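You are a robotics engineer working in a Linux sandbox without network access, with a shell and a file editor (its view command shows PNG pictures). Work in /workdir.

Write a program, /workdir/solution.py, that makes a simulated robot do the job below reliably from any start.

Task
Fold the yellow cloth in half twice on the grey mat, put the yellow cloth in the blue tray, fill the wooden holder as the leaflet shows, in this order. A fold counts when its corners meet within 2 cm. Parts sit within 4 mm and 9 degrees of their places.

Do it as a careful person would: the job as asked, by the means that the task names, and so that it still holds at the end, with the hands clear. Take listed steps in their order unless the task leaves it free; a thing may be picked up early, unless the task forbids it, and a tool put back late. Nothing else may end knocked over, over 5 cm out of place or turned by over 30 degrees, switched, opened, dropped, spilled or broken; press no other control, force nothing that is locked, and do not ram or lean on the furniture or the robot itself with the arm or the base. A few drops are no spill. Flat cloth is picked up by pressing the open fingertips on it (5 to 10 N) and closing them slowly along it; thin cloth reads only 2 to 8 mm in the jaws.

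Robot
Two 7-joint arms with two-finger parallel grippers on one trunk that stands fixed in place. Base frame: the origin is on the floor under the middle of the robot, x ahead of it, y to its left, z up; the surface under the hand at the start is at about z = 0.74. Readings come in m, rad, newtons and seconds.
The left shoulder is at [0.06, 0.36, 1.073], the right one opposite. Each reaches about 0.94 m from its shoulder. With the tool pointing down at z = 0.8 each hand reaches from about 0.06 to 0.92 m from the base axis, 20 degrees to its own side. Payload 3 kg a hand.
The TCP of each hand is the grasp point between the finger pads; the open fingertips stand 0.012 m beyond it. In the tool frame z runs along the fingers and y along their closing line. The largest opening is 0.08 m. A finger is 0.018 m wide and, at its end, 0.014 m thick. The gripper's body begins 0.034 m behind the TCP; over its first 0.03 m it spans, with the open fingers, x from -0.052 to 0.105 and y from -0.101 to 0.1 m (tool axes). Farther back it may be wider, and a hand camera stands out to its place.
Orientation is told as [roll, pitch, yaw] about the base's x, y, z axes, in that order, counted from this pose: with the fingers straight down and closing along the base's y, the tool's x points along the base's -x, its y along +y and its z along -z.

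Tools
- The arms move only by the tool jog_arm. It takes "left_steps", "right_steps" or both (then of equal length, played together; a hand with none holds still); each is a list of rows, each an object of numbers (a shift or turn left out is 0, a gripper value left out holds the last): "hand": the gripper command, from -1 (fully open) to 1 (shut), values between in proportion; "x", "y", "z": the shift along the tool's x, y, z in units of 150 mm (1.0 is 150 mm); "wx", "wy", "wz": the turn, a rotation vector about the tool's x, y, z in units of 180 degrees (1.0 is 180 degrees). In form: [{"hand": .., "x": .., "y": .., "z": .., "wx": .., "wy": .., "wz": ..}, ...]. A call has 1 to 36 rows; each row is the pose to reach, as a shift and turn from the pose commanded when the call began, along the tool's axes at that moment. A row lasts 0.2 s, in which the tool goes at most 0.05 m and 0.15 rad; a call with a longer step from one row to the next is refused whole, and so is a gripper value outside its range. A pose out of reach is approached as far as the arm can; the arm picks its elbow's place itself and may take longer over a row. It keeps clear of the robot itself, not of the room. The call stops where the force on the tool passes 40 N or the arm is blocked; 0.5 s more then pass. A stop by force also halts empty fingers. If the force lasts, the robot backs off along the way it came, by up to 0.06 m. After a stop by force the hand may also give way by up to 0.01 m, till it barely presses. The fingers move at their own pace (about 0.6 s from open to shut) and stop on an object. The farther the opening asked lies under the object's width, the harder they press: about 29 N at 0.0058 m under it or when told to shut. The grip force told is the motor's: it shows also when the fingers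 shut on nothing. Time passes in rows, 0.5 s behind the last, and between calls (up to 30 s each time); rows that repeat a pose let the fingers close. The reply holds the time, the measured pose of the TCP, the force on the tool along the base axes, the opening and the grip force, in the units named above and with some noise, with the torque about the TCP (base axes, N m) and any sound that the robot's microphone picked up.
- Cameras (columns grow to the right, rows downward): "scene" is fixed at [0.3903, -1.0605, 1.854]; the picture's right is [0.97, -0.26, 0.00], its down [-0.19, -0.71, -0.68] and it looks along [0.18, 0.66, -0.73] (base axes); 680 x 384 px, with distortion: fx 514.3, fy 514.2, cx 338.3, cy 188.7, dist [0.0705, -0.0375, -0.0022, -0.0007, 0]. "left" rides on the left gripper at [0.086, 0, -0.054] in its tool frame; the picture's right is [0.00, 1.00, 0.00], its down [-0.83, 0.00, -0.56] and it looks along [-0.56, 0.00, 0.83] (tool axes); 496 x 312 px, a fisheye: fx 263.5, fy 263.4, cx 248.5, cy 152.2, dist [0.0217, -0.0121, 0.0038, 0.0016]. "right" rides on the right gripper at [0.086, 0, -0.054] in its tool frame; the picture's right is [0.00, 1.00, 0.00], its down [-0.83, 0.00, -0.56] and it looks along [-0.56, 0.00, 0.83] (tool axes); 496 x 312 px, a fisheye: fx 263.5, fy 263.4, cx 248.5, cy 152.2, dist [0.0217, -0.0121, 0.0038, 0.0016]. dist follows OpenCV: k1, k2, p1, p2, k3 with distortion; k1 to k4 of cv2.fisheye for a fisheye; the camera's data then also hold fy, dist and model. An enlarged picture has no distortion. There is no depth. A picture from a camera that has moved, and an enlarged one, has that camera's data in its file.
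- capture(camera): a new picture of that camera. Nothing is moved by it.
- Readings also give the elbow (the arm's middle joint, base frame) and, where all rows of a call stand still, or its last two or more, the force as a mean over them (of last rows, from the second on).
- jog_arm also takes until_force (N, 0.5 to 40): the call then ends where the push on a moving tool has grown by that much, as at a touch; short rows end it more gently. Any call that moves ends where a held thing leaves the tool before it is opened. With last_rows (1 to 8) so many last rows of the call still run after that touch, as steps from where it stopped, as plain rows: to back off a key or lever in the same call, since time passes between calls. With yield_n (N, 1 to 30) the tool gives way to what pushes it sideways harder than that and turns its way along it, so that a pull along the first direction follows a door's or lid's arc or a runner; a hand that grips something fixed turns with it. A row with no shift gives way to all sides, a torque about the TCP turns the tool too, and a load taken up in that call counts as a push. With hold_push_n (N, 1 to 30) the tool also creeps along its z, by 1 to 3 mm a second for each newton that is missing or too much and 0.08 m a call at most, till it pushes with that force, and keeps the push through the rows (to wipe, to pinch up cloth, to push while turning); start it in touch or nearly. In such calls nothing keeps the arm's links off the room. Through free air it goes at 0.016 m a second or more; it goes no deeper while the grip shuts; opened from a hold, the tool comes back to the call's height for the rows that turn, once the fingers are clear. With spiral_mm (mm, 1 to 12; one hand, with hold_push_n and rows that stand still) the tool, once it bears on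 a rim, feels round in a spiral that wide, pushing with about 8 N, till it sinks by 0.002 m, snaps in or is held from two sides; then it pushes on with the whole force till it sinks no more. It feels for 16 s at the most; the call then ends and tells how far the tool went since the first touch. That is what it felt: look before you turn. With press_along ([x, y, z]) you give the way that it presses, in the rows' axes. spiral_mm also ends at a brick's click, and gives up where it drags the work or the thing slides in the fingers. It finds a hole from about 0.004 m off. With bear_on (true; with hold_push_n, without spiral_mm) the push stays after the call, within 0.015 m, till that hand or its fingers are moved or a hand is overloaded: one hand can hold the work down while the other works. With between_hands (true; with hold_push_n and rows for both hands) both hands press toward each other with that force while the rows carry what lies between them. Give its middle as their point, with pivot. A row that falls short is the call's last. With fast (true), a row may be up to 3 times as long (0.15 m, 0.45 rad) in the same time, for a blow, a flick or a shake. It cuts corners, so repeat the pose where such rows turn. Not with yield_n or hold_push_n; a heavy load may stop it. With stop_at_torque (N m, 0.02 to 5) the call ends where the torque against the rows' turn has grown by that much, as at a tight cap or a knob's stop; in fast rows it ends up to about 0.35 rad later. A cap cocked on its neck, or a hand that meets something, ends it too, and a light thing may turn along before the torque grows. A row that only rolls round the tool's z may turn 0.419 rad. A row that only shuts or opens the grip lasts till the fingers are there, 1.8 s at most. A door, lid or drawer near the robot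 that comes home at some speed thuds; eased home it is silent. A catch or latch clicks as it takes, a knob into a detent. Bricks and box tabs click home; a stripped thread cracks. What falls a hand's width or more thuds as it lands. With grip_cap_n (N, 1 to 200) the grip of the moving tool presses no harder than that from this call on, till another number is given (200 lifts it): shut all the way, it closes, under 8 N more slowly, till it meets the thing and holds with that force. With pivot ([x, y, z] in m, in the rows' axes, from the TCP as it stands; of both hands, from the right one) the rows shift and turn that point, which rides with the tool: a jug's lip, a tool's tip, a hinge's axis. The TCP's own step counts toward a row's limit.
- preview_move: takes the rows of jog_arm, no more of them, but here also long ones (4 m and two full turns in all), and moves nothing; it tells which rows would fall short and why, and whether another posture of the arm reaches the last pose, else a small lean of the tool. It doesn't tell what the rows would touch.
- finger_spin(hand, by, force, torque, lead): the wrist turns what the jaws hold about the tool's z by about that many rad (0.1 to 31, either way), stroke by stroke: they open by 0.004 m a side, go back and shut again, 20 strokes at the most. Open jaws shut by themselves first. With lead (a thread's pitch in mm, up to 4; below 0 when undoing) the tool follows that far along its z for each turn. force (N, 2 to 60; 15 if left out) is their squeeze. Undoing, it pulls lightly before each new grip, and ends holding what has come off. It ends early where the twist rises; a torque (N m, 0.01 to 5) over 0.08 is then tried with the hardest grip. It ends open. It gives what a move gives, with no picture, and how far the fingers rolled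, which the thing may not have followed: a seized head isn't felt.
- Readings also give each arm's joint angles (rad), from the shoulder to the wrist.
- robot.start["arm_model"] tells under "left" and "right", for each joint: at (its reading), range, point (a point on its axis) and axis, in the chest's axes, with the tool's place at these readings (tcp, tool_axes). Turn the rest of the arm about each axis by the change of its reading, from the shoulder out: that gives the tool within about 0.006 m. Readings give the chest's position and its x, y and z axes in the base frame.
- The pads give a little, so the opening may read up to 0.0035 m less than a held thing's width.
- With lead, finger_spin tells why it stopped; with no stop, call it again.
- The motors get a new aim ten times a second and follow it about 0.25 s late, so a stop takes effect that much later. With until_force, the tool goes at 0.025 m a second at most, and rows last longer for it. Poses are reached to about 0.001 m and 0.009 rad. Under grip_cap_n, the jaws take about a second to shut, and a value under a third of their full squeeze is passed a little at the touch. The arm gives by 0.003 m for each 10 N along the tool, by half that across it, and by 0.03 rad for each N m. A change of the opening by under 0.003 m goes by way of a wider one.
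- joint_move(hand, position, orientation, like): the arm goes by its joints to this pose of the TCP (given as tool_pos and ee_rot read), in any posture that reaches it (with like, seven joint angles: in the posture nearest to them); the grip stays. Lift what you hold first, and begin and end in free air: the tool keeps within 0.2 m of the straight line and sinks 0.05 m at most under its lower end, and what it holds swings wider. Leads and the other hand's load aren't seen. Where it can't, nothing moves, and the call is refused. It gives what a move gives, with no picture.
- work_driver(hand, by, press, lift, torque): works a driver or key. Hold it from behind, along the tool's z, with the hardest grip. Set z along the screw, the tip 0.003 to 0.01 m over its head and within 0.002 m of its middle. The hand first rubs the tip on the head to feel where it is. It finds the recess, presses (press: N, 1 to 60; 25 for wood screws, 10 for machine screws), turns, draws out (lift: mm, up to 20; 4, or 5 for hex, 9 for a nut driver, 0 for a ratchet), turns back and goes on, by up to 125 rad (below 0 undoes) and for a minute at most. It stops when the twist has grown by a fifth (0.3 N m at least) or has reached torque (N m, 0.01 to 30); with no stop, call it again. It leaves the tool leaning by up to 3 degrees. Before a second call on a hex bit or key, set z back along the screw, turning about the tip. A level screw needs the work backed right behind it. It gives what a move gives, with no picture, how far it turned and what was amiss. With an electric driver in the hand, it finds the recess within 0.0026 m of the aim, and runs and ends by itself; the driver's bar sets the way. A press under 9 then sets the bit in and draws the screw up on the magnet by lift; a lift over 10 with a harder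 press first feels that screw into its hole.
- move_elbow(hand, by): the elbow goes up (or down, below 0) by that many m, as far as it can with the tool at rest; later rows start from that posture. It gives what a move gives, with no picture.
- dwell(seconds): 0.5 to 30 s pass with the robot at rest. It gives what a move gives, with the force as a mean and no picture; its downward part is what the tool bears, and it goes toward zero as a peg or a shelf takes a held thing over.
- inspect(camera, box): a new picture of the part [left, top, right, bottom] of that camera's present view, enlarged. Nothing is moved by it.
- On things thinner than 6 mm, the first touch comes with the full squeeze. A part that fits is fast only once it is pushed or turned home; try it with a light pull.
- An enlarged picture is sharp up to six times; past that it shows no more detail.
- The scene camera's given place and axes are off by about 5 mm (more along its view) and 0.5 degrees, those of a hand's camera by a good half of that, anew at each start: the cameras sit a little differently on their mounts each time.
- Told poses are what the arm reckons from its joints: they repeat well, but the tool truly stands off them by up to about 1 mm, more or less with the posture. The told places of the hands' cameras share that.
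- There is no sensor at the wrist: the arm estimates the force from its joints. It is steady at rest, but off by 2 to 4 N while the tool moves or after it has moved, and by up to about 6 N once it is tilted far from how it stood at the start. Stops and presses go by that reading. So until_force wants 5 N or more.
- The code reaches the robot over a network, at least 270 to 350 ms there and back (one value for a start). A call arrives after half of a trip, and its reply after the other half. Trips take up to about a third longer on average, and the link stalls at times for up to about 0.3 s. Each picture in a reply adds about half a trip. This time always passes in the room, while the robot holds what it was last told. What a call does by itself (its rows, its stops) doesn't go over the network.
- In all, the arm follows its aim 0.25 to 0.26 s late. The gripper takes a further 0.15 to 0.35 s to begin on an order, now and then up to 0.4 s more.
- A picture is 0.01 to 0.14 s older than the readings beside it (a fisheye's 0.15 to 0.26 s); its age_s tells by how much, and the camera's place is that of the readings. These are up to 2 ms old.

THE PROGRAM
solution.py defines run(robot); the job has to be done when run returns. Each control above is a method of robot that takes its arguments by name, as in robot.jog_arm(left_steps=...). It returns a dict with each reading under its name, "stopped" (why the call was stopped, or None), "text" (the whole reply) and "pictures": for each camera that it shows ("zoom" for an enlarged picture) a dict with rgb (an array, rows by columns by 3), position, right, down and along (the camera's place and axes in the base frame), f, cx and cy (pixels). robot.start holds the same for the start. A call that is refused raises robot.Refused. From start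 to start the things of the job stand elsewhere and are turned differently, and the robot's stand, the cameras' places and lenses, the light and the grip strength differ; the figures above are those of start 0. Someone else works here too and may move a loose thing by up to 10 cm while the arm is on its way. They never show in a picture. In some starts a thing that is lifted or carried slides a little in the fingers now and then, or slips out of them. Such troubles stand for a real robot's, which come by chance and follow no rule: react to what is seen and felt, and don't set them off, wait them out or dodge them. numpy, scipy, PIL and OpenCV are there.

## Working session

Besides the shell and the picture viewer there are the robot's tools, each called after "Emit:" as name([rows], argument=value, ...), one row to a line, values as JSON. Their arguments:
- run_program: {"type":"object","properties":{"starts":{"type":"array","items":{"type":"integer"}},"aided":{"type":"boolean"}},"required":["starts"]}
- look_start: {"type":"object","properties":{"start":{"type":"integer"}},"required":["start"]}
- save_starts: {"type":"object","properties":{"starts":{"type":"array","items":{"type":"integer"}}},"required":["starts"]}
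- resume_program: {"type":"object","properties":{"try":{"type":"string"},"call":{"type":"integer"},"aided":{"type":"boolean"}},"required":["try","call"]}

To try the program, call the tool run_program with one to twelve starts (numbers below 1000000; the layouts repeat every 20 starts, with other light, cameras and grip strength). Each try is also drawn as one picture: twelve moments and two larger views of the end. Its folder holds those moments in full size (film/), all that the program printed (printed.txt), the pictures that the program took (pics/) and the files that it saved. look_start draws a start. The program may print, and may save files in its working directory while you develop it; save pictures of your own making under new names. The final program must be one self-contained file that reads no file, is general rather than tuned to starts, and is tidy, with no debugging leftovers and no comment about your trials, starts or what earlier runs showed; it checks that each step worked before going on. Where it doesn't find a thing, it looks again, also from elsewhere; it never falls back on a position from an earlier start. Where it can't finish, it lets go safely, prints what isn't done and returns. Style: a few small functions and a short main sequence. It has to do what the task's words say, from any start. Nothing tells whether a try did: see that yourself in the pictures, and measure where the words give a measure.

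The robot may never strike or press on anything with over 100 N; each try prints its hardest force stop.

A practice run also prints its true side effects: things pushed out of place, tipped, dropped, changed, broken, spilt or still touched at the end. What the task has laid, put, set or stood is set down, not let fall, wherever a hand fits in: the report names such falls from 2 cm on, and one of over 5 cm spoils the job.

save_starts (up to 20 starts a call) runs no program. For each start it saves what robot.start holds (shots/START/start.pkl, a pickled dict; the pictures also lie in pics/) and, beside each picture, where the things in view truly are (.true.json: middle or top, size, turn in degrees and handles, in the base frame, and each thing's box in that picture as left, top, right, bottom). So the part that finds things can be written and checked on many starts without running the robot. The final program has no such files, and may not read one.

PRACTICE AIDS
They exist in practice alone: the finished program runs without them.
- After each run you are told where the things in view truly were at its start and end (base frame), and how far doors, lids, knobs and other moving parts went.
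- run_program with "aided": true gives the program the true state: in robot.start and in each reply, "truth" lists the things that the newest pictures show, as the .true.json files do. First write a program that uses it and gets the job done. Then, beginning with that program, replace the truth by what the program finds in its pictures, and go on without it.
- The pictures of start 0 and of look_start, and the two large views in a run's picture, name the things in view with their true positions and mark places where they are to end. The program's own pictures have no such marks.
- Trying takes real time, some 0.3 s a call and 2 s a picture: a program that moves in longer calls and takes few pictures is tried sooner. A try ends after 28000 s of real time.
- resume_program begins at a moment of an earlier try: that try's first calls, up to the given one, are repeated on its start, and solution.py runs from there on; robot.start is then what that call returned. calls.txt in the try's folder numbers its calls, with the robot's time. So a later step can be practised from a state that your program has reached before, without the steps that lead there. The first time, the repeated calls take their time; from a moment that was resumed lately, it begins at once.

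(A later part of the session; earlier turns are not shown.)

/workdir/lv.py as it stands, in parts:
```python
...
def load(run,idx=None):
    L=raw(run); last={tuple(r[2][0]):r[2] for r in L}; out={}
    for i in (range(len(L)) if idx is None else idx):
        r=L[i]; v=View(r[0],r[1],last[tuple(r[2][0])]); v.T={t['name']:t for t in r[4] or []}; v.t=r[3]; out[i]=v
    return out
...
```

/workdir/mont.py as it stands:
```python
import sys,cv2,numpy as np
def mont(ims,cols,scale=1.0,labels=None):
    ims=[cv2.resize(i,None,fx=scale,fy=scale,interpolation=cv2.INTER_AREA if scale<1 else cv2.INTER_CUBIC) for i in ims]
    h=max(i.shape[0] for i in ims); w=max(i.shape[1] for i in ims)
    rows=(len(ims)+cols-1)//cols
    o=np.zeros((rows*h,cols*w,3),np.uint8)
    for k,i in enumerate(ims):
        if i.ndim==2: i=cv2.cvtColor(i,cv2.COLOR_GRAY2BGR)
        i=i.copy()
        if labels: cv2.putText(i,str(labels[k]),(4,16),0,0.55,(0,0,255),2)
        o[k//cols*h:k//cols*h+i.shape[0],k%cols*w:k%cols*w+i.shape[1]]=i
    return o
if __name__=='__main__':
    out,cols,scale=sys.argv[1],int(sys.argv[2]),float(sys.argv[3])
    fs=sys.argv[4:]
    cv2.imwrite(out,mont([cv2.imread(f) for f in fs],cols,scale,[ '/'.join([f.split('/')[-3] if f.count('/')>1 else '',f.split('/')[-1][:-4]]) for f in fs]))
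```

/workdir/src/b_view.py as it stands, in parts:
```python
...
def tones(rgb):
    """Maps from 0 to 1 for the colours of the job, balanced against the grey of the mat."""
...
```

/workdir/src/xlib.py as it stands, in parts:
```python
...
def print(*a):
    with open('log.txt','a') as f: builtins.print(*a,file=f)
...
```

```bash
cd /workdir && cat runs/052_start2406/log.txt | cut -c1-220; cat runs/052_start2406/printed.txt; ls runs/052_start2406
```

```text
[1 v-1] VAR {'flip': 0, 'steps': 9}
[13 v5] edges 0.4300000000000001 -0.5959999999999999 [array([0.001 , 0.0009, 0.0013]), array([-0.0002, -0.0003, -0.0033])]
[13 v5] seen oil bottle [ 0.4764 -0.4389  0.787   0.      0.      0.    ] 0.55 err [ 0.4 -0.9]
[13 v5] seen cleaner bottle [ 0.6735 -0.1143  0.79    0.      0.      0.    ] 0.42 err [0.5 0.7]
[13 v5] seen finger cot jar [ 0.5552 -0.1522  0.769   0.      0.      0.    ] 0.51 err [ 0.2 -0.2]
[13 v5] seen deburring stone [ 0.5939 -0.2559  0.7775  3.9588  0.      0.    ] 0.54 err [ 0.9 -1.9]
[13 v5] seen dusting brush [ 0.5151 -0.2224  0.787   0.      0.      0.    ] 0.32 err [ 1.1 -2.4]
[13 v5] seen wooden holder [ 0.7072 -0.2877  0.754   0.      0.      0.    ] 0.49 err [ 2.2 -2.7]
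[13 v5] seen blue tray [ 0.6068  0.341   0.754  30.8592  0.      0.    ] 0.8 err [1.8 1. ]
[13 v5] seen leaflet [ 0.9598 -0.4374  0.8725 -0.6293  0.      0.    ] 0.31 err [ -5.2 -78.4]
[28 v6] seen wooden holder [ 0.6942 -0.3269  0.754  11.3478  0.      0.    ] 0.16 err [-10.8 -41.9]
[28 v6] seen cleaner bottle [ 0.674  -0.1135  0.79    0.      0.      0.    ] 0.22 err [1.  1.5]
[37 v10] seen cleaner bottle [ 0.6738 -0.1144  0.79    0.      0.      0.    ] 0.41 err [0.8 0.6]
[46 v11] seen cleaner bottle [ 0.6734 -0.1129  0.79    0.      0.      0.    ] 0.34 err [0.4 2.1]
[46 v11] plan cleaner bottle 10.17 [60.     0.     0.095] [ 0.57  -0.346  0.79   0.     0.     0.   ] [ 0.6734 -0.1129  0.835  60.      0.      0.      0.041 ] [ 0.57  -0.346  0.835 60.     0.     0.     0.   ]
[50 v12] seen cleaner bottle [ 0.6735 -0.1133  0.79    0.      0.      0.    ] 0.35 err [0.5 1.7]
[58 v12] gripped 0.0213 [ 0.0005  0.0004  0.0002  0.2176 -0.3056  0.0428 -0.041 ] {'centre': [0.673, -0.115, 0.79], 'yaw': -2.0, 'tilt': 1, 'foot_top_z': [0.74, 0.84]}
[62 v13] in hand [ 0.     -0.0017  1.6145] 0.05 0.17 width 0.0213 true [-0.0018 -0.0008  0.0004] 1
[67 v13] set down [ 0.0003 -0.0003 -0.0002 -0.2292  0.0002  0.0012  0.    ] {'centre': [0.569, -0.347, 0.79], 'yaw': -3.0, 'tilt': 0, 'foot_top_z': [0.74, 0.84]}
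[75 v14] seen finger cot jar [ 0.5558 -0.1519  0.769   0.      0.      0.    ] 0.33 err [0.8 0.1]
[75 v14] plan finger cot jar 8.22 [ 45.    -12.      0.054] [ 0.58  -0.456  0.769  0.     0.     0.   ] [ 0.5558 -0.1519  0.794  45.     -8.4853 -8.4853  0.068 ] [ 0.58   -0.456   0.794  45.     -8.4853 -8.4853  0.    ]
[79 v15] seen dusting brush [  0.6284  -0.2525   0.7515 177.984   90.       0.    ] 0.11 err [114.4 -32.5]
[79 v15] seen finger cot jar [ 0.5565 -0.1517  0.769   0.      0.      0.    ] 0.54 err [1.5 0.3]
[88 v15] gripped 0.0478 [-0.0001  0.0001  0.0005 -0.1947 -0.0109  0.0466 -0.068 ] {'centre': [0.556, -0.152, 0.769], 'yaw': 33.0, 'tilt': 0, 'foot_top_z': [0.74, 0.798]}
[93 v16] in hand [ 0.     -0.0008 -1.1377] 0.13 0.14 width 0.0478 true [-0.0011  0.0003  0.0001] 0
[98 v16] set down [ 0.0006  0.0001  0.0001  0.1479 -0.1378  0.1379  0.    ] {'centre': [0.58, -0.456, 0.769], 'yaw': 33.0, 'tilt': 0, 'foot_top_z': [0.74, 0.798]}
[106 v17] seen dusting brush [ 0.5159 -0.2196  0.787   0.      0.      0.    ] 0.55 err [1.9 0.4]
[106 v17] plan dusting brush 5.94 [60.     0.     0.064] [  0.49   -0.296   0.787   0.      0.    300.   ] [ 0.5159 -0.2196  0.804  60.      0.      0.      0.038 ] [ 0.49  -0.296  0.804  0.     0.     0.     0.   ]
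[111 v18] seen wooden holder [ 0.7886 -0.2136  0.754  16.5004  0.      0.    ] 0.17 err [83.6 71.4]
[111 v18] seen dusting brush [  0.6524  -0.3039   0.7515 278.202   90.       0.    ] 0.17 err [138.4 -83.9]
[117 v19] seen dusting brush [ 0.5156 -0.2196  0.787   0.      0.      0.    ] 0.52 err [1.6 0.4]
[117 v19] plan dusting brush 5.94 [60.     0.     0.064] [  0.49   -0.296   0.787   0.      0.    300.   ] [ 0.5156 -0.2196  0.804  60.      0.      0.      0.038 ] [ 0.49  -0.296  0.804  0.     0.     0.     0.   ]
[122 v20] seen wooden holder [ 0.7255 -0.3723  0.754  -0.289   0.      0.    ] 0.19 err [ 20.5 -87.3]
[122 v20] seen dusting brush [ 0.6544 -0.3062  0.7515 87.4057 90.      0.    ] 0.14 err [140.4 -86.2]
[128 v21] seen dusting brush [ 0.5154 -0.2195  0.787   0.      0.      0.    ] 0.52 err [1.4 0.5]
[128 v21] plan dusting brush 5.94 [60.     0.     0.064] [  0.49   -0.296   0.787   0.      0.    300.   ] [ 0.5154 -0.2195  0.804  60.      0.      0.      0.038 ] [ 0.49  -0.296  0.804  0.     0.     0.     0.   ]
[133 v22] seen wooden holder [ 0.7341 -0.2794  0.754  -9.8042  0.      0.    ] 0.13 err [29.1  5.6]
[133 v22] seen dusting brush [ 0.6454 -0.2638  0.7515 91.3726 90.      0.    ] 0.12 err [131.4 -43.8]
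[138 v23] seen dusting brush [ 0.5156 -0.2198  0.787   0.      0.      0.    ] 0.52 err [1.6 0.2]
[138 v23] plan dusting brush 5.94 [60.     0.     0.064] [  0.49   -0.296   0.787   0.      0.    300.   ] [ 0.5156 -0.2198  0.804  60.      0.      0.      0.038 ] [ 0.49  -0.296  0.804  0.     0.     0.     0.   ]
[144 v24] seen wooden holder [ 0.7919 -0.2311  0.754  20.778   0.      0.    ] 0.14 err [86.9 53.9]
[144 v24] seen dusting brush [  0.6496  -0.308    0.7515 282.8971  90.       0.    ] 0.14 err [135.6 -88. ]
[149 v25] seen dusting brush [ 0.5154 -0.2195  0.787   0.      0.      0.    ] 0.51 err [1.4 0.5]
[149 v25] plan dusting brush 5.94 [60.     0.     0.064] [  0.49   -0.296   0.787   0.      0.    300.   ] [ 0.5154 -0.2195  0.804  60.      0.      0.      0.038 ] [ 0.49  -0.296  0.804  0.     0.     0.     0.   ]
[154 v26] seen wooden holder [ 0.8113 -0.2526  0.754  13.3573  0.      0.    ] 0.13 err [106.3  32.4]
[154 v26] seen dusting brush [ 0.6542 -0.3082  0.7515 88.0997 90.      0.    ] 0.15 err [140.2 -88.2]
[160 v27] seen dusting brush [ 0.5156 -0.2197  0.787   0.      0.      0.    ] 0.52 err [1.6 0.3]
[160 v27] plan dusting brush 5.94 [60.     0.     0.064] [  0.49   -0.296   0.787   0.      0.    300.   ] [ 0.5156 -0.2197  0.804  60.      0.      0.      0.038 ] [ 0.49  -0.296  0.804  0.     0.     0.     0.   ]
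[165 v28] seen wooden holder [ 0.797  -0.2058  0.754  21.9414  0.      0.    ] 0.17 err [92.  79.2]
[165 v28] seen dusting brush [  0.6493  -0.3076   0.7515 283.3498  90.       0.    ] 0.14 err [135.3 -87.6]
[170 v29] seen dusting brush [ 0.5154 -0.2196  0.787   0.      0.      0.    ] 0.51 err [1.4 0.4]
[170 v29] plan dusting brush 5.94 [60.     0.     0.064] [  0.49   -0.296   0.787   0.      0.    300.   ] [ 0.5154 -0.2196  0.804  60.      0.      0.      0.038 ] [ 0.49  -0.296  0.804  0.     0.     0.     0.   ]
[176 v30] seen wooden holder [ 0.8028 -0.2601  0.754  23.8502  0.      0.    ] 0.16 err [97.8 24.9]
[176 v30] seen dusting brush [ 0.6544 -0.3058  0.7515 87.5886 90.      0.    ] 0.13 err [140.4 -85.8]
[182 v31] seen dusting brush [ 0.5156 -0.2196  0.787   0.      0.      0.    ] 0.51 err [1.6 0.4]
[182 v31] plan dusting brush 5.94 [60.     0.     0.064] [  0.49   -0.296   0.787   0.      0.    300.   ] [ 0.5156 -0.2196  0.804  60.      0.      0.      0.038 ] [ 0.49  -0.296  0.804  0.     0.     0.     0.   ]
[187 v32] seen wooden holder [ 0.7316 -0.2906  0.754  -5.9036  0.      0.    ] 0.16 err [26.6 -5.6]
[187 v32] seen dusting brush [ 0.6542 -0.3061  0.7515 87.9188 90.      0.    ] 0.12 err [140.2 -86.1]
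[192 v33] seen dusting brush [ 0.5153 -0.2194  0.787   0.      0.      0.    ] 0.52 err [1.3 0.6]
[192 v33] plan dusting brush 5.94 [60.     0.     0.064] [  0.49   -0.296   0.787   0.      0.    300.   ] [ 0.5153 -0.2194  0.804  60.      0.      0.      0.038 ] [ 0.49  -0.296  0.804  0.     0.     0.     0.   ]
[198 v34] seen wooden holder [ 0.7252 -0.3738  0.754   3.0392  0.      0.    ] 0.18 err [ 20.2 -88.8]
[198 v34] seen dusting brush [ 0.6502 -0.305   0.7515 78.6547 90.      0.    ] 0.13 err [136.2 -85. ]
[203 v35] seen dusting brush [ 0.5156 -0.2195  0.787   0.      0.      0.    ] 0.52 err [1.6 0.5]
[203 v35] plan dusting brush 5.94 [60.     0.     0.064] [  0.49   -0.296   0.787   0.      0.    300.   ] [ 0.5156 -0.2195  0.804  60.      0.      0.      0.038 ] [ 0.49  -0.296  0.804  0.     0.     0.     0.   ]
[208 v36] seen wooden holder [ 0.7998 -0.2076  0.754  18.6786  0.      0.    ] 0.22 err [94.8 77.4]
[208 v36] seen dusting brush [ 0.6542 -0.3064  0.7515 88.2643 90.      0.    ] 0.13 err [140.2 -86.4]
[213 v37] seen dusting brush [ 0.5157 -0.2195  0.787   0.      0.      0.    ] 0.52 err [1.7 0.5]
[213 v37] plan dusting brush 5.94 [60.     0.     0.064] [  0.49   -0.296   0.787   0.      0.    300.   ] [ 0.5157 -0.2195  0.804  60.      0.      0.      0.038 ] [ 0.49  -0.296  0.804  0.     0.     0.     0.   ]
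[219 v38] seen wooden holder [ 0.7312 -0.3674  0.754   3.4045  0.      0.    ] 0.15 err [ 26.2 -82.4]
[219 v38] seen dusting brush [ 0.645  -0.2637  0.7515 91.656  90.      0.    ] 0.13 err [131.  -43.7]
[224 v39] seen dusting brush [ 0.5155 -0.2195  0.787   0.      0.      0.    ] 0.52 err [1.5 0.5]
[224 v39] plan dusting brush 5.94 [60.     0.     0.064] [  0.49   -0.296   0.787   0.      0.    300.   ] [ 0.5155 -0.2195  0.804  60.      0.      0.      0.038 ] [ 0.49  -0.296  0.804  0.     0.     0.     0.   ]
[229 v40] seen wooden holder [ 0.7239 -0.3729  0.754  -1.3172  0.      0.    ] 0.18 err [ 18.9 -87.9]
[229 v40] seen dusting brush [ 0.6543 -0.31    0.7515 87.5828 90.      0.    ] 0.13 err [140.3 -90. ]
Traceback (most recent call last):
  File "solution.py", line 1561, in run
    survey(cell); persist(cell, 14, "lane", clear_lane); feel_edge(cell)
                  ~~~~~~~^^^^^^^^^^^^^^^^^^^^^^^^^^^^^^
  File "solution.py", line 1500, in persist
    raise Trouble(failure)
<run_path>.Trouble: lane
calls.txt
film
film.png
joints.txt
log.txt
pics
printed.txt
solution.py
views.pkl
```

```bash
cd /workdir && cat src/a_base.py src/c_cell.py
```

```text
"""Folds the yellow cloth twice, lays it in the blue tray and fills the wooden holder.

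Lengths are in metres and angles in degrees, in the base frame.
A hand pose is (x, y, z, yaw, lean_x, lean_y, opening); the lean is the way the fingers point.
A thing's place is (x, y, z, yaw, tip, spin): its middle, and turns about its z, y and z.
"""
from contextlib import suppress

import cv2
import numpy as np
from scipy.spatial import cKDTree
from scipy.spatial.transform import Rotation

MAT = 0.74
TIPS = 0.012
HANDS = ("left", "right")
SIDE = {"left": 1, "right": -1}
FINGERS_DOWN = np.diag([-1.0, 1.0, -1.0])


class Trouble(Exception):
    """A step did not work."""


# ---------------------------------------------------------------- geometry

def vec(*parts):
    return np.hstack(parts).astype(float)


def norm(v):
    return np.linalg.norm(v, axis=-1)


def unit(v):
    return v / (norm(v)[..., None] + 1e-12)


def way(angle):
    return np.stack([np.cos(np.radians(angle)), np.sin(np.radians(angle))], -1)


def bearing(v):
    return np.degrees(np.arctan2(v[..., 1], v[..., 0]))


def wrap(angle, near=0.0, period=360.0):
    return near + (angle - near + period / 2) % period - period / 2


def grid(*axes):
    return np.stack(np.meshgrid(*axes, indexing="ij"), -1).reshape(-1, len(axes)).astype(float)


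def leaning(lean):
    return Rotation.from_rotvec(np.radians([lean[1], -lean[0], 0])).as_matrix()


def tool_axes(pose):
    return leaning(pose[4:6]) @ Rotation.from_euler("z", pose[3], degrees=True).as_matrix() @ FINGERS_DOWN


def hand_pose(hand, position, axes, opening):
    """The pose of a tool with these axes; its yaw is counted within the wrist's range."""
    lean = unit(axes[:2, 2]) * np.degrees(np.arccos(np.clip(-axes[2, 2], -1, 1)))
    yaw = bearing((leaning(lean).T @ axes @ FINGERS_DOWN)[:2, 0])
    return vec(position, wrap(yaw, easy_yaw(hand, position)), lean, opening)


def shoulder(hand):
    return vec(0.06, 0.36 * SIDE[hand], 1.073)


def easy_yaw(hand, position):
    """The yaw in the middle of the wrist's range."""
    return bearing(position[:2] - shoulder(hand)[:2]) - 45 * SIDE[hand]


def arm_length(hand, pose):
    """How far the wrist is from the shoulder."""
    along = tool_axes(pose)[:, 2]
    flange = pose[:3] - 0.207 * along - shoulder(hand)
    return norm(flange - 0.088 * unit(flange - along * (flange @ along)))


def within_reach(hand, pose):
    return 0.27 < arm_length(hand, pose) < 0.706 and abs(pose[3] - easy_yaw(hand, pose)) < 140


def moved(pose, by=(0, 0), up=0.0, z=None, opening=None):
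    """A copy of a pose, shifted, set to a height or given another opening."""
    pose = np.array(pose, float)
    pose[:2] += by
    pose[2] = pose[2] + up if z is None else z
    if opening is not None:
        pose[6] = opening
    return pose


def placed(points, places):
    """A thing's own points in the base frame, for one place or for many."""
    places = np.asarray(places, float)
    axes = Rotation.from_euler("ZYZ", places[..., 3:6], degrees=True).as_matrix()
    return places[..., None, :3] + points @ np.swapaxes(axes, -1, -2)


def turned(*profile):
    """Points on the rims of a round solid, from its (height, radius) pairs."""
    return np.array([vec(r * way(a), z) for z, r in profile for a in range(0, 360, 20)])


def block(x, y, z):
    return grid([-x / 2, x / 2], [-y / 2, y / 2], [0, z])


# ---------------------------------------------------------------- the things of the job

class Thing:
    """A rigid thing: the convex solids it shows, by colour, points that fill it, and where it was last seen."""

    def __init__(self, name, height, radius, solids, bulk=None, **facts):
        if bulk is None:
            rims = np.vstack([points for _, points in solids] + [turned((height, 0.002))])
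            bulk = np.vstack([rims[rims[:, 2] > 0][::2] * (1, 1, k) for k in np.linspace(0, 1, 7)])
        self.name, self.height, self.radius = name, height, radius
        self.solids = [(tone, points - (0, 0, height / 2)) for tone, points in solids]
        self.bulk = bulk - (0, 0, height / 2)
        self.place = self.label = self.period = None
        self.seated = False
        self.__dict__.update(facts)


def make_parts():
    """The parts in the leaflet's order. A pocket is (x, y, radius or half sides), a label (colour, low, high).

    A part is taken at one of its grips (heights) when it stands, and at its waist when it lies.
    """
    return [
        Thing("oil bottle", 0.094, 0.0135,
              [("yellow", turned((0, 0.0135), (0.059, 0.0135), (0.067, 0.008))),
               ("red", turned((0.067, 0.008), (0.076, 0.008)))],
              pocket=(0.024, -0.066, 0.015), grips=[0.078], grip_width=0.018, waist=0.08,
              label=("yellow", 0.025, 0.047)),
        Thing("cleaner bottle", 0.1, 0.0185,
              [("blue", turned((0, 0.0185), (0.072, 0.0185), (0.083, 0.0105))),
               ("white", turned((0.083, 0.0105), (0.1, 0.0105)))],
              pocket=(0.022, -0.012, 0.02), grips=[0.095], grip_width=0.023, waist=0.064,
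              label=("blue", 0.028, 0.058)),
        Thing("finger cot jar", 0.058, 0.025,
              [("white", turned((0, 0.024), (0.058, 0.025))), ("white", turned((0.058, 0.0248)))],
              pocket=(0.0, 0.052, 0.0255), grips=[0.05, 0.054], grip_width=0.05, waist=0.048,
              label=("green", 0.031, 0.042)),
        Thing("deburring stone", 0.075, 0.0135,
              [("orange", block(0.0115, 0.0245, 0.075))],
              pocket=(-0.0305, -0.012, 0.007, 0.0135), grips=[0.063, 0.067, 0.071], grip_width=0.025, waist=0.065,
              period=180),
        Thing("dusting brush", 0.094, 0.0115,
              [("black", turned((0, 0.0085), (0.053, 0.0085))),
               ("brown", turned((0.066, 0.008), (0.086, 0.0115), (0.094, 0.008)))],
              pocket=(-0.026, -0.066, 0.01), grips=[0.064, 0.068], grip_width=0.02, waist=0.064),
    ]


def make_box(name, tone, x, y, period):
    top = grid(np.linspace(-x / 2, x / 2, 13), np.linspace(-y / 2, y / 2, 13), [0.014, 0.028])
    return Thing(name, 0.028, np.hypot(x, y) / 2, [(tone, block(x, y, 0.028))], top, period=period)


def make_leaflet():
    def sheet(across, upward):
        return np.array([(0.084 * (k - 1), y, 0.265 * k) for y, k in grid(across, upward)])

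    return Thing("leaflet", 0.265, 0.23, [("white", sheet([-0.21, 0.21], [0, 1]))],
                 sheet(np.linspace(-0.25, 0.25, 26), np.linspace(0, 1, 14)), period=360)


# ---------------------------------------------------------------- the robot and its surroundings

class Cell:
    """The robot, its last readings and what is known of the things before it."""

    def __init__(self, robot):
        self.robot, self.now = robot, robot.dwell(seconds=0.5)
        self.opening = {hand: self.now[hand + "_width"] for hand in HANDS}
        self.mounts = {hand: self.measure_mount(hand) for hand in HANDS}
        self.parts = make_parts()
        self.holder = make_box("wooden holder", "wood", 0.11, 0.19, 360)
        self.tray = make_box("blue tray", "blue", 0.213, 0.213, 90)
        self.leaflet = make_leaflet()
        self.things = self.parts + [self.holder, self.tray, self.leaflet]
        self.front = self.right_end = self.lane = None
        self.cloth, self.folds, self.history = np.zeros((0, 2)), 0, []

    def pose(self, hand):
        axes = Rotation.from_euler("xyz", self.now[hand + "_ee_rot"]).as_matrix() @ FINGERS_DOWN
        return hand_pose(hand, np.array(self.now[hand + "_tool_pos"]), axes, self.opening[hand])

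    def width(self, hand):
        return self.now[hand + "_width"]

    def measure_mount(self, hand):
        picture, pose = self.robot.capture(camera=hand)["pictures"][hand], self.pose(hand)
        tool = tool_axes(pose)
        told = (picture["position"] - pose[:3]) @ tool, np.array([picture[k] for k in ("right", "down", "along")]) @ tool
        return [*told, np.zeros(3)]

    def look(self, hand):
        view = View(self.robot.capture(camera=hand)["pictures"][hand], self.width(hand), self.mounts[hand])
        keep(self, hand, view)  #dbg
        return view

    def move(self, paths, step=0.04, **options):
        """Takes one hand or both through their poses. Tells whether they got to the last one."""
        tracks = rows_along({hand: [self.pose(hand), *path] for hand, path in paths.items()}, step)
        while len(next(iter(tracks.values()))):
            count = min(int(np.argmax(np.append(abs(track[:36, 3] - track[0, 3]) > 150, True))) for track in tracks.values())
            goal = {hand: track[count - 1] for hand, track in tracks.items()}
            before = self.now  #dbg
            self.now = self.robot.jog_arm(**{hand + "_steps": self.rows(hand, track[:count])
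                                             for hand, track in tracks.items()}, **options)
            tracks = {hand: track[count:] for hand, track in tracks.items()}
            joints_log(self, before, options)  #dbg
            if self.now["stopped"]:
                if "as was asked" not in self.now["stopped"]: log(self, "STOP", self.now["stopped"][:90], options, [(before[h + "_joint angles"], self.now[h + "_joint angles"], before[h + "_tool_pos"], self.now[h + "_tool_pos"], before[h + "_ft_force"], self.now[h + "_ft_force"]) for h in goal])  #dbg
                return False
            if not options and not self.is_at(goal, 0.004):
                log(self, "LAG", [np.round(p - self.pose(h), 3)[:6].tolist() for h, p in goal.items()], [l for l in self.now["text"].split("\n") if "row" in l or "short" in l], goal, [self.now[h + "_joint angles"] for h in goal])  #dbg
                self.now = self.robot.dwell(seconds=0.5)
                if not self.is_at(goal, 0.012):
                    log(self, "SHORT", [np.round(p - self.pose(h), 3)[:6].tolist() for h, p in goal.items()])  #dbg
                    return False
        return True

    def is_at(self, goal, slack):
        return all(norm((self.pose(hand) - pose)[:6] * vec(1, 1, 1, [0.002] * 3)) < slack for hand, pose in goal.items())

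    def rows(self, hand, track):
        start, rows = self.pose(hand), []
        axes = tool_axes(start)
        for pose in track:
            turn = Rotation.from_matrix(axes.T @ tool_axes(pose)).as_rotvec() / np.pi
            values = vec((pose - start)[:3] @ axes / 0.15, turn, np.clip(1 - pose[6] / 0.04, -1, 1))
            rows.append(dict(zip(("x", "y", "z", "wx", "wy", "wz", "hand"), values.tolist())))
        self.opening[hand] = track[-1, 6]
        return rows

    def unwind(self, *hands):
        """Untwists an arm that is up in free air, if it has wound itself up."""
        for hand in hands:
            joints = self.now[hand + "_joint angles"]
            if abs(joints[2]) > 1.7 or abs(joints[4]) > 1.8:
                log(self, "UNWIND", hand, joints)  #dbg
                self.now = self.robot.joint_move(hand=hand, position=self.now[hand + "_tool_pos"], orientation=self.now[hand + "_ee_rot"],
                                                 like=[0, 0, 0, joints[3], 0, abs(joints[5]), joints[4] + joints[6]])
                log(self, "UNWOUND", self.now[hand + "_joint angles"])  #dbg

    def must_move(self, paths, step=0.04):
        if not self.move(paths, step):
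            raise Trouble("a hand did not get to where it was sent")

    def obstacles(self, *but):
        return np.vstack([placed(thing.bulk, thing.place) for thing in self.things
                          if thing.place is not None and thing not in but] + [np.zeros((1, 3))])

    def route(self, hand, goal, height, load=None):
        """Up, across and down to a pose, at the first height from the given one on at which the way is free."""
        start, points = self.pose(hand), self.obstacles(load and load[0])
        if load:
            points = np.vstack([points, np.c_[self.cloth, np.full(len(self.cloth), MAT + 0.05)]])
        for z in np.append(np.arange(max(height, goal[2]), 1.08, 0.02), max(1.08, goal[2])):
            ends = [stretched(hand, moved(start, z=max(z, start[2]))), moved(goal, z=z)]
            if all(clearance(pose, points, load and load[1]) > 0.01 for pose in np.linspace(*ends, 16)[1:]):
                break
        return ends + [goal]

    def go(self, hand, goal, height=MAT + 0.14, load=None):
        self.must_move({hand: self.route(hand, goal, height, load)})


def rows_along(paths, step):
    """Cuts paths of equal length into rows that the arms can do, all hands in time with each other."""
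    tracks = {hand: [] for hand in paths}
    for leg in range(1, len(next(iter(paths.values())))):
        changes = [path[leg] - path[leg - 1] for path in paths.values()]
        count = max(max(norm(c[:3]) / step, norm(c[3:6]) / 7, abs(c[6]) / max(2 * step, 0.005)) for c in changes)
        for hand, path in paths.items():
            tracks[hand].extend(np.linspace(path[leg - 1], path[leg], int(np.ceil(count - 0.01).clip(1)) + 1)[1:])
    return {hand: np.array(track) for hand, track in tracks.items()}


def clearance(pose, points, load=None):
    """The least distance from the gripper, and from what it carries (points in tool axes), to the given points."""
    half = pose[6] / 2
    boxes = [((-0.010, half, -0.010), (0.010, half + 0.015, TIPS)), ((-0.012, half, -0.034), (0.012, half + 0.027, -0.010)),
             ((-0.034, 0, -0.2), (0.034, 0.101, -0.034)), ((-0.052, 0, -0.2), (0.105, 0.05, -0.034))]
    if load is not None:
        boxes.append((load.min(0), load.max(0)))
    local = (points[norm(points[:, :2] - pose[:2]) < 0.25] - pose[:3]) @ tool_axes(pose)
    local[:, 1] = abs(local[:, 1])
    return min(norm(local - local.clip(low, high)).min(initial=0.1) for low, high in boxes)


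def lowest_point(pose):
    """The height of the lowest corner of the gripper's body."""
    return pose[2] + (grid([-0.052, 0.105], [-0.1, 0.1], [-0.034]) @ tool_axes(pose)[2]).min()


def stretched(hand, pose, least=0.0):
    """The pose, with as much lean away from the shoulder, or toward it, as the arm needs to get there."""
    outward = unit(pose[:2] - shoulder(hand)[:2]) * np.sign(arm_length(hand, pose) - 0.5)
    trials = [pose + vec(0, 0, 0, 0, outward * lean, 0) for lean in range(0, 23, 2)]
    least = 0.33 if pose[2] > 0.9 else least
    return next((trial for trial in trials if least < arm_length(hand, trial) < 0.706), trials[-1])


def travel(cell, goals, height):
    """Takes hands to poses in free air and untwists the arms, also on the way if need be. Tells whether they got there."""
    for _ in range(2):
        arrived = cell.move({hand: cell.route(hand, stretched(hand, goal), height) for hand, goal in goals.items()})
        cell.unwind(*goals)
        if arrived:
            break
    return arrived


def park(cell, *hands):
    if not travel(cell, {hand: vec(0.42, 0.48 * SIDE[hand], 1.05, 0, 0, 0, 0.08) for hand in hands}, 1.05):
        raise Trouble("a hand did not get out of the way")


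def high_views(cell, x, left_y, right_y):
    """A picture of the mat by each hand, from high up."""
    travel(cell, {hand: vec(x, y, 1.1, 0, -15, 0, 0.08) for hand, y in zip(HANDS, (left_y, right_y))}, 1.1)
    return [cell.look(hand) for hand in HANDS]


def survey_views(cell, shift=0.0):
    x = min(cell.front + 0.18, 0.67) + shift / 2
    return high_views(cell, x, 0.4 + shift, -0.1 + shift) + high_views(cell, x, 0.12 + shift, -0.42 + shift)


def mat_edge(views, axis, span, other):
    """Where along x (axis 0) or y (axis 1) the picture steps from dark up to the grey of the mat."""
    marks = np.arange(*span, 0.002)
    points = grid(marks, np.linspace(*other, 60), [MAT])[:, [axis, 1 - axis, 2]].reshape(len(marks), 60, 3)
    total = weight = 0
    for view in views:
        light, clear = view.at("light", points), view.at("clear", points)
        shown = clear[4:] * clear[:-4]
        total += (shown * np.tanh(3 * (light[4:] - light[:-4])) * view.at("grey", points[4:])).sum(1)
        weight += shown.sum(1)
    steps = total / (weight + 10)
    return marks[np.flatnonzero(steps > 0.7 * steps.max()).max() + 1]


def find(cell, thing, views, middle=None, span=(0.13, 0.13), least=0.28):
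    """Looks for a thing around its last place, standing or lying, and notes where it is."""
    middle = thing.place[:2] if middle is None else middle
    place, mark = search(views, thing, middle, span)
    if thing in cell.parts and mark < (0.65 if thing.period else 0.4):
        for spin in (0, 90) if thing.period else [0]:
            lying, lying_mark = search(views, thing, middle, span, 90, spin)
            if lying_mark - 0.08 > mark:
                place, mark = lying, lying_mark - 0.08
    seen(cell, thing, place, mark)  #dbg
    if mark >= least:
        thing.place = place
    return mark >= least


def survey(cell):
    """Measures the cameras' offsets, the mat's edges and where everything stands."""
    views = high_views(cell, 0.52, 0.3, -0.1)
    for hand, view in zip(HANDS, views):
        cell.mounts[hand][2] = mount_offset(view)
        view.eye += view.tool @ cell.mounts[hand][2]
    cell.front = mat_edge(views, 0, (0.3, 0.72), (-0.3, 0.55))
    views = survey_views(cell)
    cell.right_end = mat_edge(views, 1, (-0.8, -0.3), (cell.front + 0.02, cell.front + 0.25))
    log(cell, "edges", cell.front, cell.right_end, [cell.mounts[hand][2] for hand in HANDS])  #dbg
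    find_all(cell, cell.things, views)
    cell.cloth = cloth_outline(cell, views)
    return True


def find_all(cell, things, views=None):
    """Searches the whole mat for these things, and again from elsewhere for those that don't show."""
    regions = {cell.tray: ((0.27, 0.35), (0.3, 0.35)), cell.leaflet: ((0.5, -0.25), (0.16, 0.3))}
    for shift in (0.0, 0.07, -0.07):
        views = views if views and not shift else survey_views(cell, shift)
        missing = []
        for thing in things:
            middle, span = regions.get(thing, ((0.22, -0.2), (0.22, 0.45)))
            if not find(cell, thing, views, vec(middle) + (cell.front, 0), span):
                missing.append(thing)
        if not missing:
            return
        things = missing
    raise Trouble(f"the {things[0].name} is nowhere to be seen")


def notice_changes(cell, view, *but):
    """Follows loose things that should show in a picture at their places and don't."""
    for thing in cell.parts + [cell.holder, cell.tray]:
        if thing not in but and not thing.seated and view.at("clear", placed(thing.bulk, thing.place)).mean() > 0.7:
            if likeness([view], thing, thing.place[None], 0.006)[0] < 0.25:
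                find(cell, thing, [view], least=0.45)


def look_at(cell, hand, spot, yaw, z=MAT + 0.145):
    """A picture of a spot from close above, from about the side that the yaw gives."""
    points = cell.obstacles()
    trials = [(abs(turn) + 400 * back + 600 * up, wrap(yaw + turn, easy_yaw(hand, spot)), back, up)
              for turn in range(-180, 180, 20) for back in (0, 0.04, 0.08, 0.14) for up in (0, 0.05, 0.15)]
    for _, yaw, back, up in sorted(trials):
        pose = stretched(hand, vec(spot - 0.01 * way(yaw) - back * unit(spot - shoulder(hand)[:2]), z + up, yaw, 0, 0, 0.08))
        if within_reach(hand, pose) and clearance(pose, points) > 0.02:
            cell.go(hand, pose)
            return cell.look(hand)
    raise Trouble("there is no place to look from")
```

```bash
cd /workdir && cat lv.py; cat src/b_view.py; python3 lv.py 2 052/2406:17 052/2406:18 052/2406:20 052/2406:15
```

```text
import pickle,glob,cv2,numpy as np,time,sys
from mont import mont
exec(''.join(open(f).read() for f in sorted(glob.glob('/workdir/src/[a-f]_*.py'))))
np.set_printoptions(precision=4,suppress=True,linewidth=200)
def log(cell,*a): pass
def seen(*a): pass
def truth(*a): return {}
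def raw(run):
    f=open(glob.glob(f'/workdir/runs/{run}/views.pkl')[0],'rb'); L=[]
    while True:
        try: L.append(pickle.load(f))
        except EOFError: return L
def load(run,idx=None):
    L=raw(run); last={tuple(r[2][0]):r[2] for r in L}; out={}
    for i in (range(len(L)) if idx is None else idx):
        r=L[i]; v=View(r[0],r[1],last[tuple(r[2][0])]); v.T={t['name']:t for t in r[4] or []}; v.t=r[3]; out[i]=v
    return out
def bgr(v): return cv2.cvtColor(v.lens['rgb'],cv2.COLOR_RGB2BGR)
def draw(im,v,thing,place,col=(255,0,255)):
    for _,p in thing.solids: cv2.polylines(im,[cv2.convexHull((v.pixels(placed(p,place))*16).round().astype(np.int32))],True,col,1,cv2.LINE_AA,4)
    return im
def shade(v):
    im=bgr(v); e=cv2.Canny((v.tones['clear']*255).astype(np.uint8),50,100); im[e>0]=(0,255,0); return im
if __name__=='__main__':
    ims=[];lab=[]
    for a in sys.argv[2:]:
        run,idx=a.split(':'); run=run.replace('/','_start')
        for i,v in load(run,[int(k) for k in idx.split(',')]).items(): ims.append(bgr(v)); lab.append(f'{a.split(":")[0]} v{i}')
    c=int(sys.argv[1]); cv2.imwrite('v/a.png',mont(ims,c,min(1,3.2/c),lab))
# ---------------------------------------------------------------- pictures

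def ramp(x, zero, one):
    return np.clip((x - zero) / (one - zero), 0, 1).astype(np.float32)


def tones(rgb):
    """Maps from 0 to 1 for the colours of the job, balanced against the grey of the mat."""
    image = cv2.GaussianBlur(rgb.astype(np.float32), (0, 0), 0.6) + 1
    upper = image[:len(image) * 2 // 3].reshape(-1, 3)
    grey = upper[(upper.min(1) > 0.72 * upper.max(1)) & (upper.max(1) > 50)]
    image /= np.median(grey if len(grey) > 500 else image[-8:].reshape(-1, 3), 0)
    hue, sat, val = cv2.split(cv2.cvtColor(image, cv2.COLOR_RGB2HSV))
    hue = (hue + 60) % 360 - 60

    def band(low, high, soft):
        return ramp(hue, low - soft, low) * ramp(hue, high + soft, high) * ramp(val, 0.15, 0.35)

    return {"yellow": band(40, 62, 4) * ramp(sat, 0.2, 0.6), "blue": band(195, 235, 10) * ramp(sat, 0.2, 0.55),
            "red": band(-20, 10, 12) * ramp(sat, 0.2, 0.6), "orange": band(14, 26, 4) * ramp(sat, 0.25, 0.65),
            "wood": band(27, 37, 4) * ramp(sat, 0.15, 0.42), "green": band(65, 130, 15) * ramp(sat, 0.1, 0.22),
            "brown": band(15, 38, 8) * ramp(sat, 0.06, 0.26) * ramp(val, 1.45, 1.1),
            "white": ramp(val, 0.9, 1.9) * ramp(sat, 0.45, 0.3),
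            "black": ramp(val, 0.7, 0.25) * ramp(sat * val, 0.25, 0.1),
            "grey": ramp(sat, 0.3, 0.15) * ramp(val, 0.3, 0.55), "light": np.log(image[..., 0])}


class View:
    """A picture of a hand camera, with the camera's place set right by its measured offset on the mount."""

    def __init__(self, picture, opening, mount):
        told_place, told_axes, offset = mount
        self.lens, self.opening = picture, opening
        self.axes = np.array([picture[k] for k in ("right", "down", "along")])
        self.tool = self.axes.T @ told_axes
        self.tcp = picture["position"] - self.tool @ told_place
        self.eye = picture["position"] + self.tool @ offset
        self.tones = tones(picture["rgb"])
        self.tones["clear"] = np.ones(picture["rgb"].shape[:2], np.float32)
        for side in (1, -1):
            finger = [(x, side * (self.opening / 2 + y), z) for x in (-0.012, 0.012) for y, z in
                      ((-0.003, 0.013), (0.016, 0.013), (-0.003, -0.01), (0.012, -0.034), (0.04, -0.034))]
            self.cover(self.tcp + finger @ self.tool.T)
        for y in np.arange(-0.1, 0.09, 0.02):
            self.cover(self.tcp + grid([-0.03, 0.03], [y, y + 0.021], [-0.03]) @ self.tool.T)

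    def cover(self, solid):
        """Marks the pixels that a convex solid hides."""
        cv2.fillConvexPoly(self.tones["clear"], cv2.convexHull(self.pixels(solid).round().astype(np.int32)), 0)

    def pixels(self, points):
        lens, local = self.lens, (points - self.eye) @ self.axes.T
        off = np.hypot(local[..., 0], local[..., 1]) + 1e-9
        angle = np.arctan2(off, local[..., 2])
        scale = angle * np.polyval(vec(lens["dist"][::-1], 1), np.minimum(angle, 1.4) ** 2) / off
        return local[..., :2] * scale[..., None] * (lens["f"], lens["fy"]) + (lens["cx"], lens["cy"])

    def read(self, tone, pixels):
        flat = np.float32(pixels).reshape(-1, 2)
        rows = np.resize(flat, (len(flat) // 256 + 1, 256, 2))
        return cv2.remap(self.tones[tone], rows, None, cv2.INTER_LINEAR).ravel()[:len(flat)].reshape(pixels.shape[:-1])

    def at(self, tone, points):
        return self.read(tone, self.pixels(points))


def mount_offset(view):
    """How far the camera sits off its told place, in tool axes, from the edges of the black finger pads."""
    half, long, short = view.opening / 2, np.linspace(-0.005, 0.006, 8), np.linspace(0.002, 0.006, 5)
    edges = np.vstack([grid([0.0096], [half + 0.0081], long, [0], [1], [0]),
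                       grid(long + 0.002, [half + 0.0067], [-0.008], [0], [1], [0]),
                       grid([0.0096], half + short, [0.0078], [0], [0], [1]),
                       grid([-0.0054], half + short, [-0.008], [0], [0], [-1])])
    edges = np.vstack([edges, edges * (1, -1, 1, 1, -1, 1)])
    view.tones["pad"] = ramp(view.lens["rgb"].max(2).astype(float), 95, 25)

    def score(offsets, gap):
        points = edges[:, :3] - offsets[:, None]
        inner, outer = (view.at("pad", view.tcp + (points + k * edges[:, 3:]) @ view.tool.T) for k in (-gap, gap))
        return (inner - outer).mean(1)

    span = np.arange(-0.012, 0.0121, 0.0015)
    return best_fit(score, grid(span, span, span), np.eye(3) * 0.001, 0.002, 0.0004)[0]


def best_fit(score, guesses, steps, gap, fine_gap):
    """Climbs from the best guesses by ever smaller steps; score(candidates, gap) compares across edges."""
    moves = grid(*[[0, -1, 1]] * len(steps)) @ steps
    found = []
    for best in guesses[np.argsort(-score(guesses, gap))[:3]]:
        for scale in 0.7 ** np.arange(11):
            trials = best + moves * scale
            best = trials[score(trials, max(gap * scale, fine_gap)).argmax()]
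        found.append((best, score(best[None], max(gap / 2, fine_gap))[0]))
    return max(found, key=lambda pair: pair[1])


def outline_contrast(view, tone, solids, gap):
    """Sum of how much more of a colour lies just inside each solid's outline than just outside, and its weight."""
    corners = view.pixels(solids)
    hull = np.take_along_axis(corners, (corners @ way(np.arange(0, 360, 15)).T).argmax(1)[..., None], 1)
    sides = np.roll(hull, -1, 1) - hull
    reach = np.maximum(gap * view.lens["f"] / norm(solids.mean(1) - view.eye), 0.8)
    outward = (unit(sides)[..., ::-1] * (1, -1) * reach[:, None, None])[:, :, None]
    count = 4 if solids.shape[1] > 8 else 12
    points = hull[:, :, None] + sides[:, :, None] * ((np.arange(count) + 0.5) / count)[:, None]
    weight = norm(sides)[..., None] / count / (norm(sides).sum(1)[:, None, None] + 1e-6)
    weight = weight * view.read("clear", points - outward) * view.read("clear", points + outward)
    contrast = view.read(tone, points - outward) - view.read(tone, points + outward)
    return (weight * contrast).sum((1, 2)), weight.sum((1, 2))


def likeness(views, thing, places, gap):
    """How well the pictures show the thing at each of these places, from 0 to 1."""
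    marks = []
    for tone, points in thing.solids:
        total, weight = np.sum([outline_contrast(view, tone, placed(points, places), gap) for view in views], 0)
        marks.append(np.maximum(total / (weight + 0.2), 1e-3))
    return np.exp(np.mean(np.log(marks), 0))


def search(views, thing, middle, span, tip=0, spin=0):
    """The best place for a thing that stands or lies on the mat within span (x, y) of middle, and its likeness."""
    step = 0.005 if thing.radius < 0.05 else 0.016
    period = 360 if tip else thing.period
    yaws = range(0, 360, 20) if tip else {None: [0], 180: range(-90, 90, 20)}.get(period, range(-40, 41, 10))
    spots = grid(*(m + np.arange(-s, s + 1e-6, step) for m, s in zip(middle, span)), [0])
    height = -min(placed(points, vec(0, 0, 0, 0, tip, spin))[:, 2].min() for _, points in thing.solids)
    guesses = []
    for yaw in yaws:
        place, hint = vec(0, 0, MAT + height, yaw, tip, spin), 1
        for tone, points in thing.solids:
            probes = points.mean(0) + (0.6 * (points - points.mean(0)) if step > 0.01 else np.zeros((1, 3)))
            hint *= 1e-3 + sum(view.at(tone, spots[:, None] + placed(probes, place)).mean(1) for view in views)
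        guesses.append(np.c_[hint, place + np.pad(spots, ((0, 0), (0, 3)))])
    guesses = np.vstack(guesses)
    steps = np.diag([step, step, 0, 8, 0, 0])[[0, 1, 3][:2 + (period is not None)]] * 0.7
    return best_fit(lambda trials, gap: likeness(views, thing, trials, gap),
                    guesses[np.argsort(-guesses[:, 0])[:1500], 1:], steps, step, 0.0007)
```

View /workdir/v/a.png

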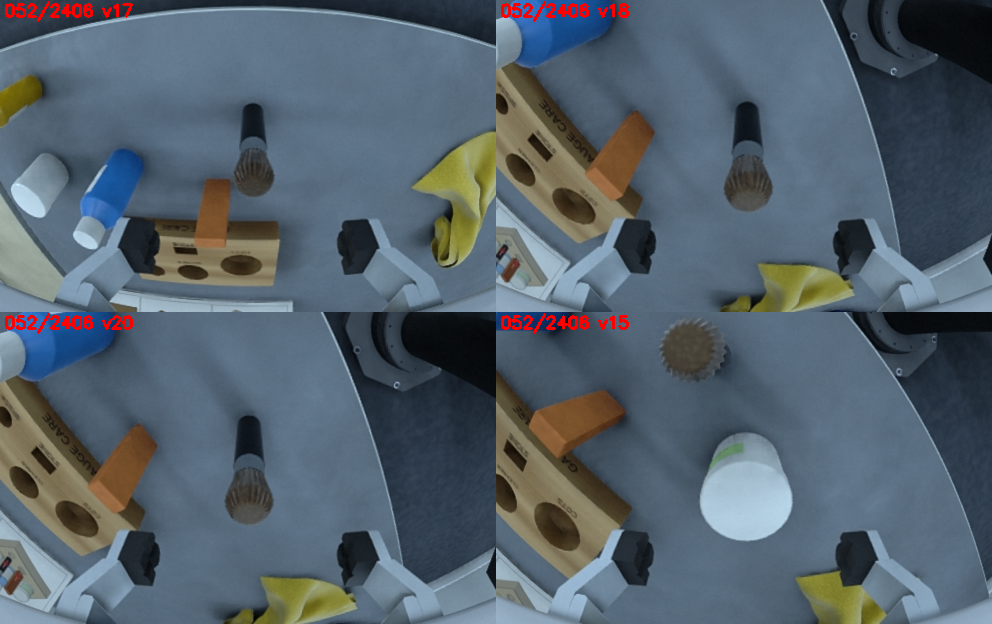

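```bash
cd /workdir && cat > t50.py <<'E'
from lv import *
V=load('052_start2406',[4,5,6,15,17,18,20])
for i,v in V.items():
    image = cv2.GaussianBlur(v.lens['rgb'].astype(np.float32), (0, 0), 0.6) + 1
    upper = image[:len(image) * 2 // 3].reshape(-1, 3)
    grey = upper[(upper.min(1) > 0.72 * upper.max(1)) & (upper.max(1) > 50)]
    print(i,len(grey),len(upper),np.median(grey,0),np.median(upper,0),np.median(image[-8:].reshape(-1,3),0))
ims=[]
for i in (17,18,20):
    v=V[i]
    for t in ('brown','black','wood'): ims.append(cv2.cvtColor((v.tones[t]*255).astype(np.uint8),cv2.COLOR_GRAY2BGR))
cv2.imwrite('v/a.png',mont(ims,3,.7,['']*9))
E
python3 t50.py
```

```text
4 70692 103168 [78.0526 85.4444 94.3528] [77.0019 85.8471 93.2776] [86.4634 92.7824 99.0103]
5 33574 103168 [158.2484 171.7861 162.4443] [ 92.8264 112.3561 128.6299] [137.6846 161.5456 181.7269]
6 15228 103168 [125.1432 119.9579 102.7919] [ 86.6657 104.6968 110.7677] [ 87.1095 104.1289 116.0949]
15 14367 103168 [132.8292 132.7173 114.1972] [ 80.2026  94.1346 105.8776] [ 89.0829 107.9039 125.1668]
17 9812 103168 [105.0379 123.838  136.7973] [ 92.4124 112.6132 131.0047] [120.5492 142.3987 161.5325]
18 8178 103168 [117.2658 127.2543 104.0616] [ 82.2343  96.7907 110.8627] [ 88.5627 106.8477 122.2783]
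20 7967 103168 [116.6401 126.3059 102.9387] [ 81.0043  95.3971 109.7005] [ 88.4798 106.1536 122.1589]
```

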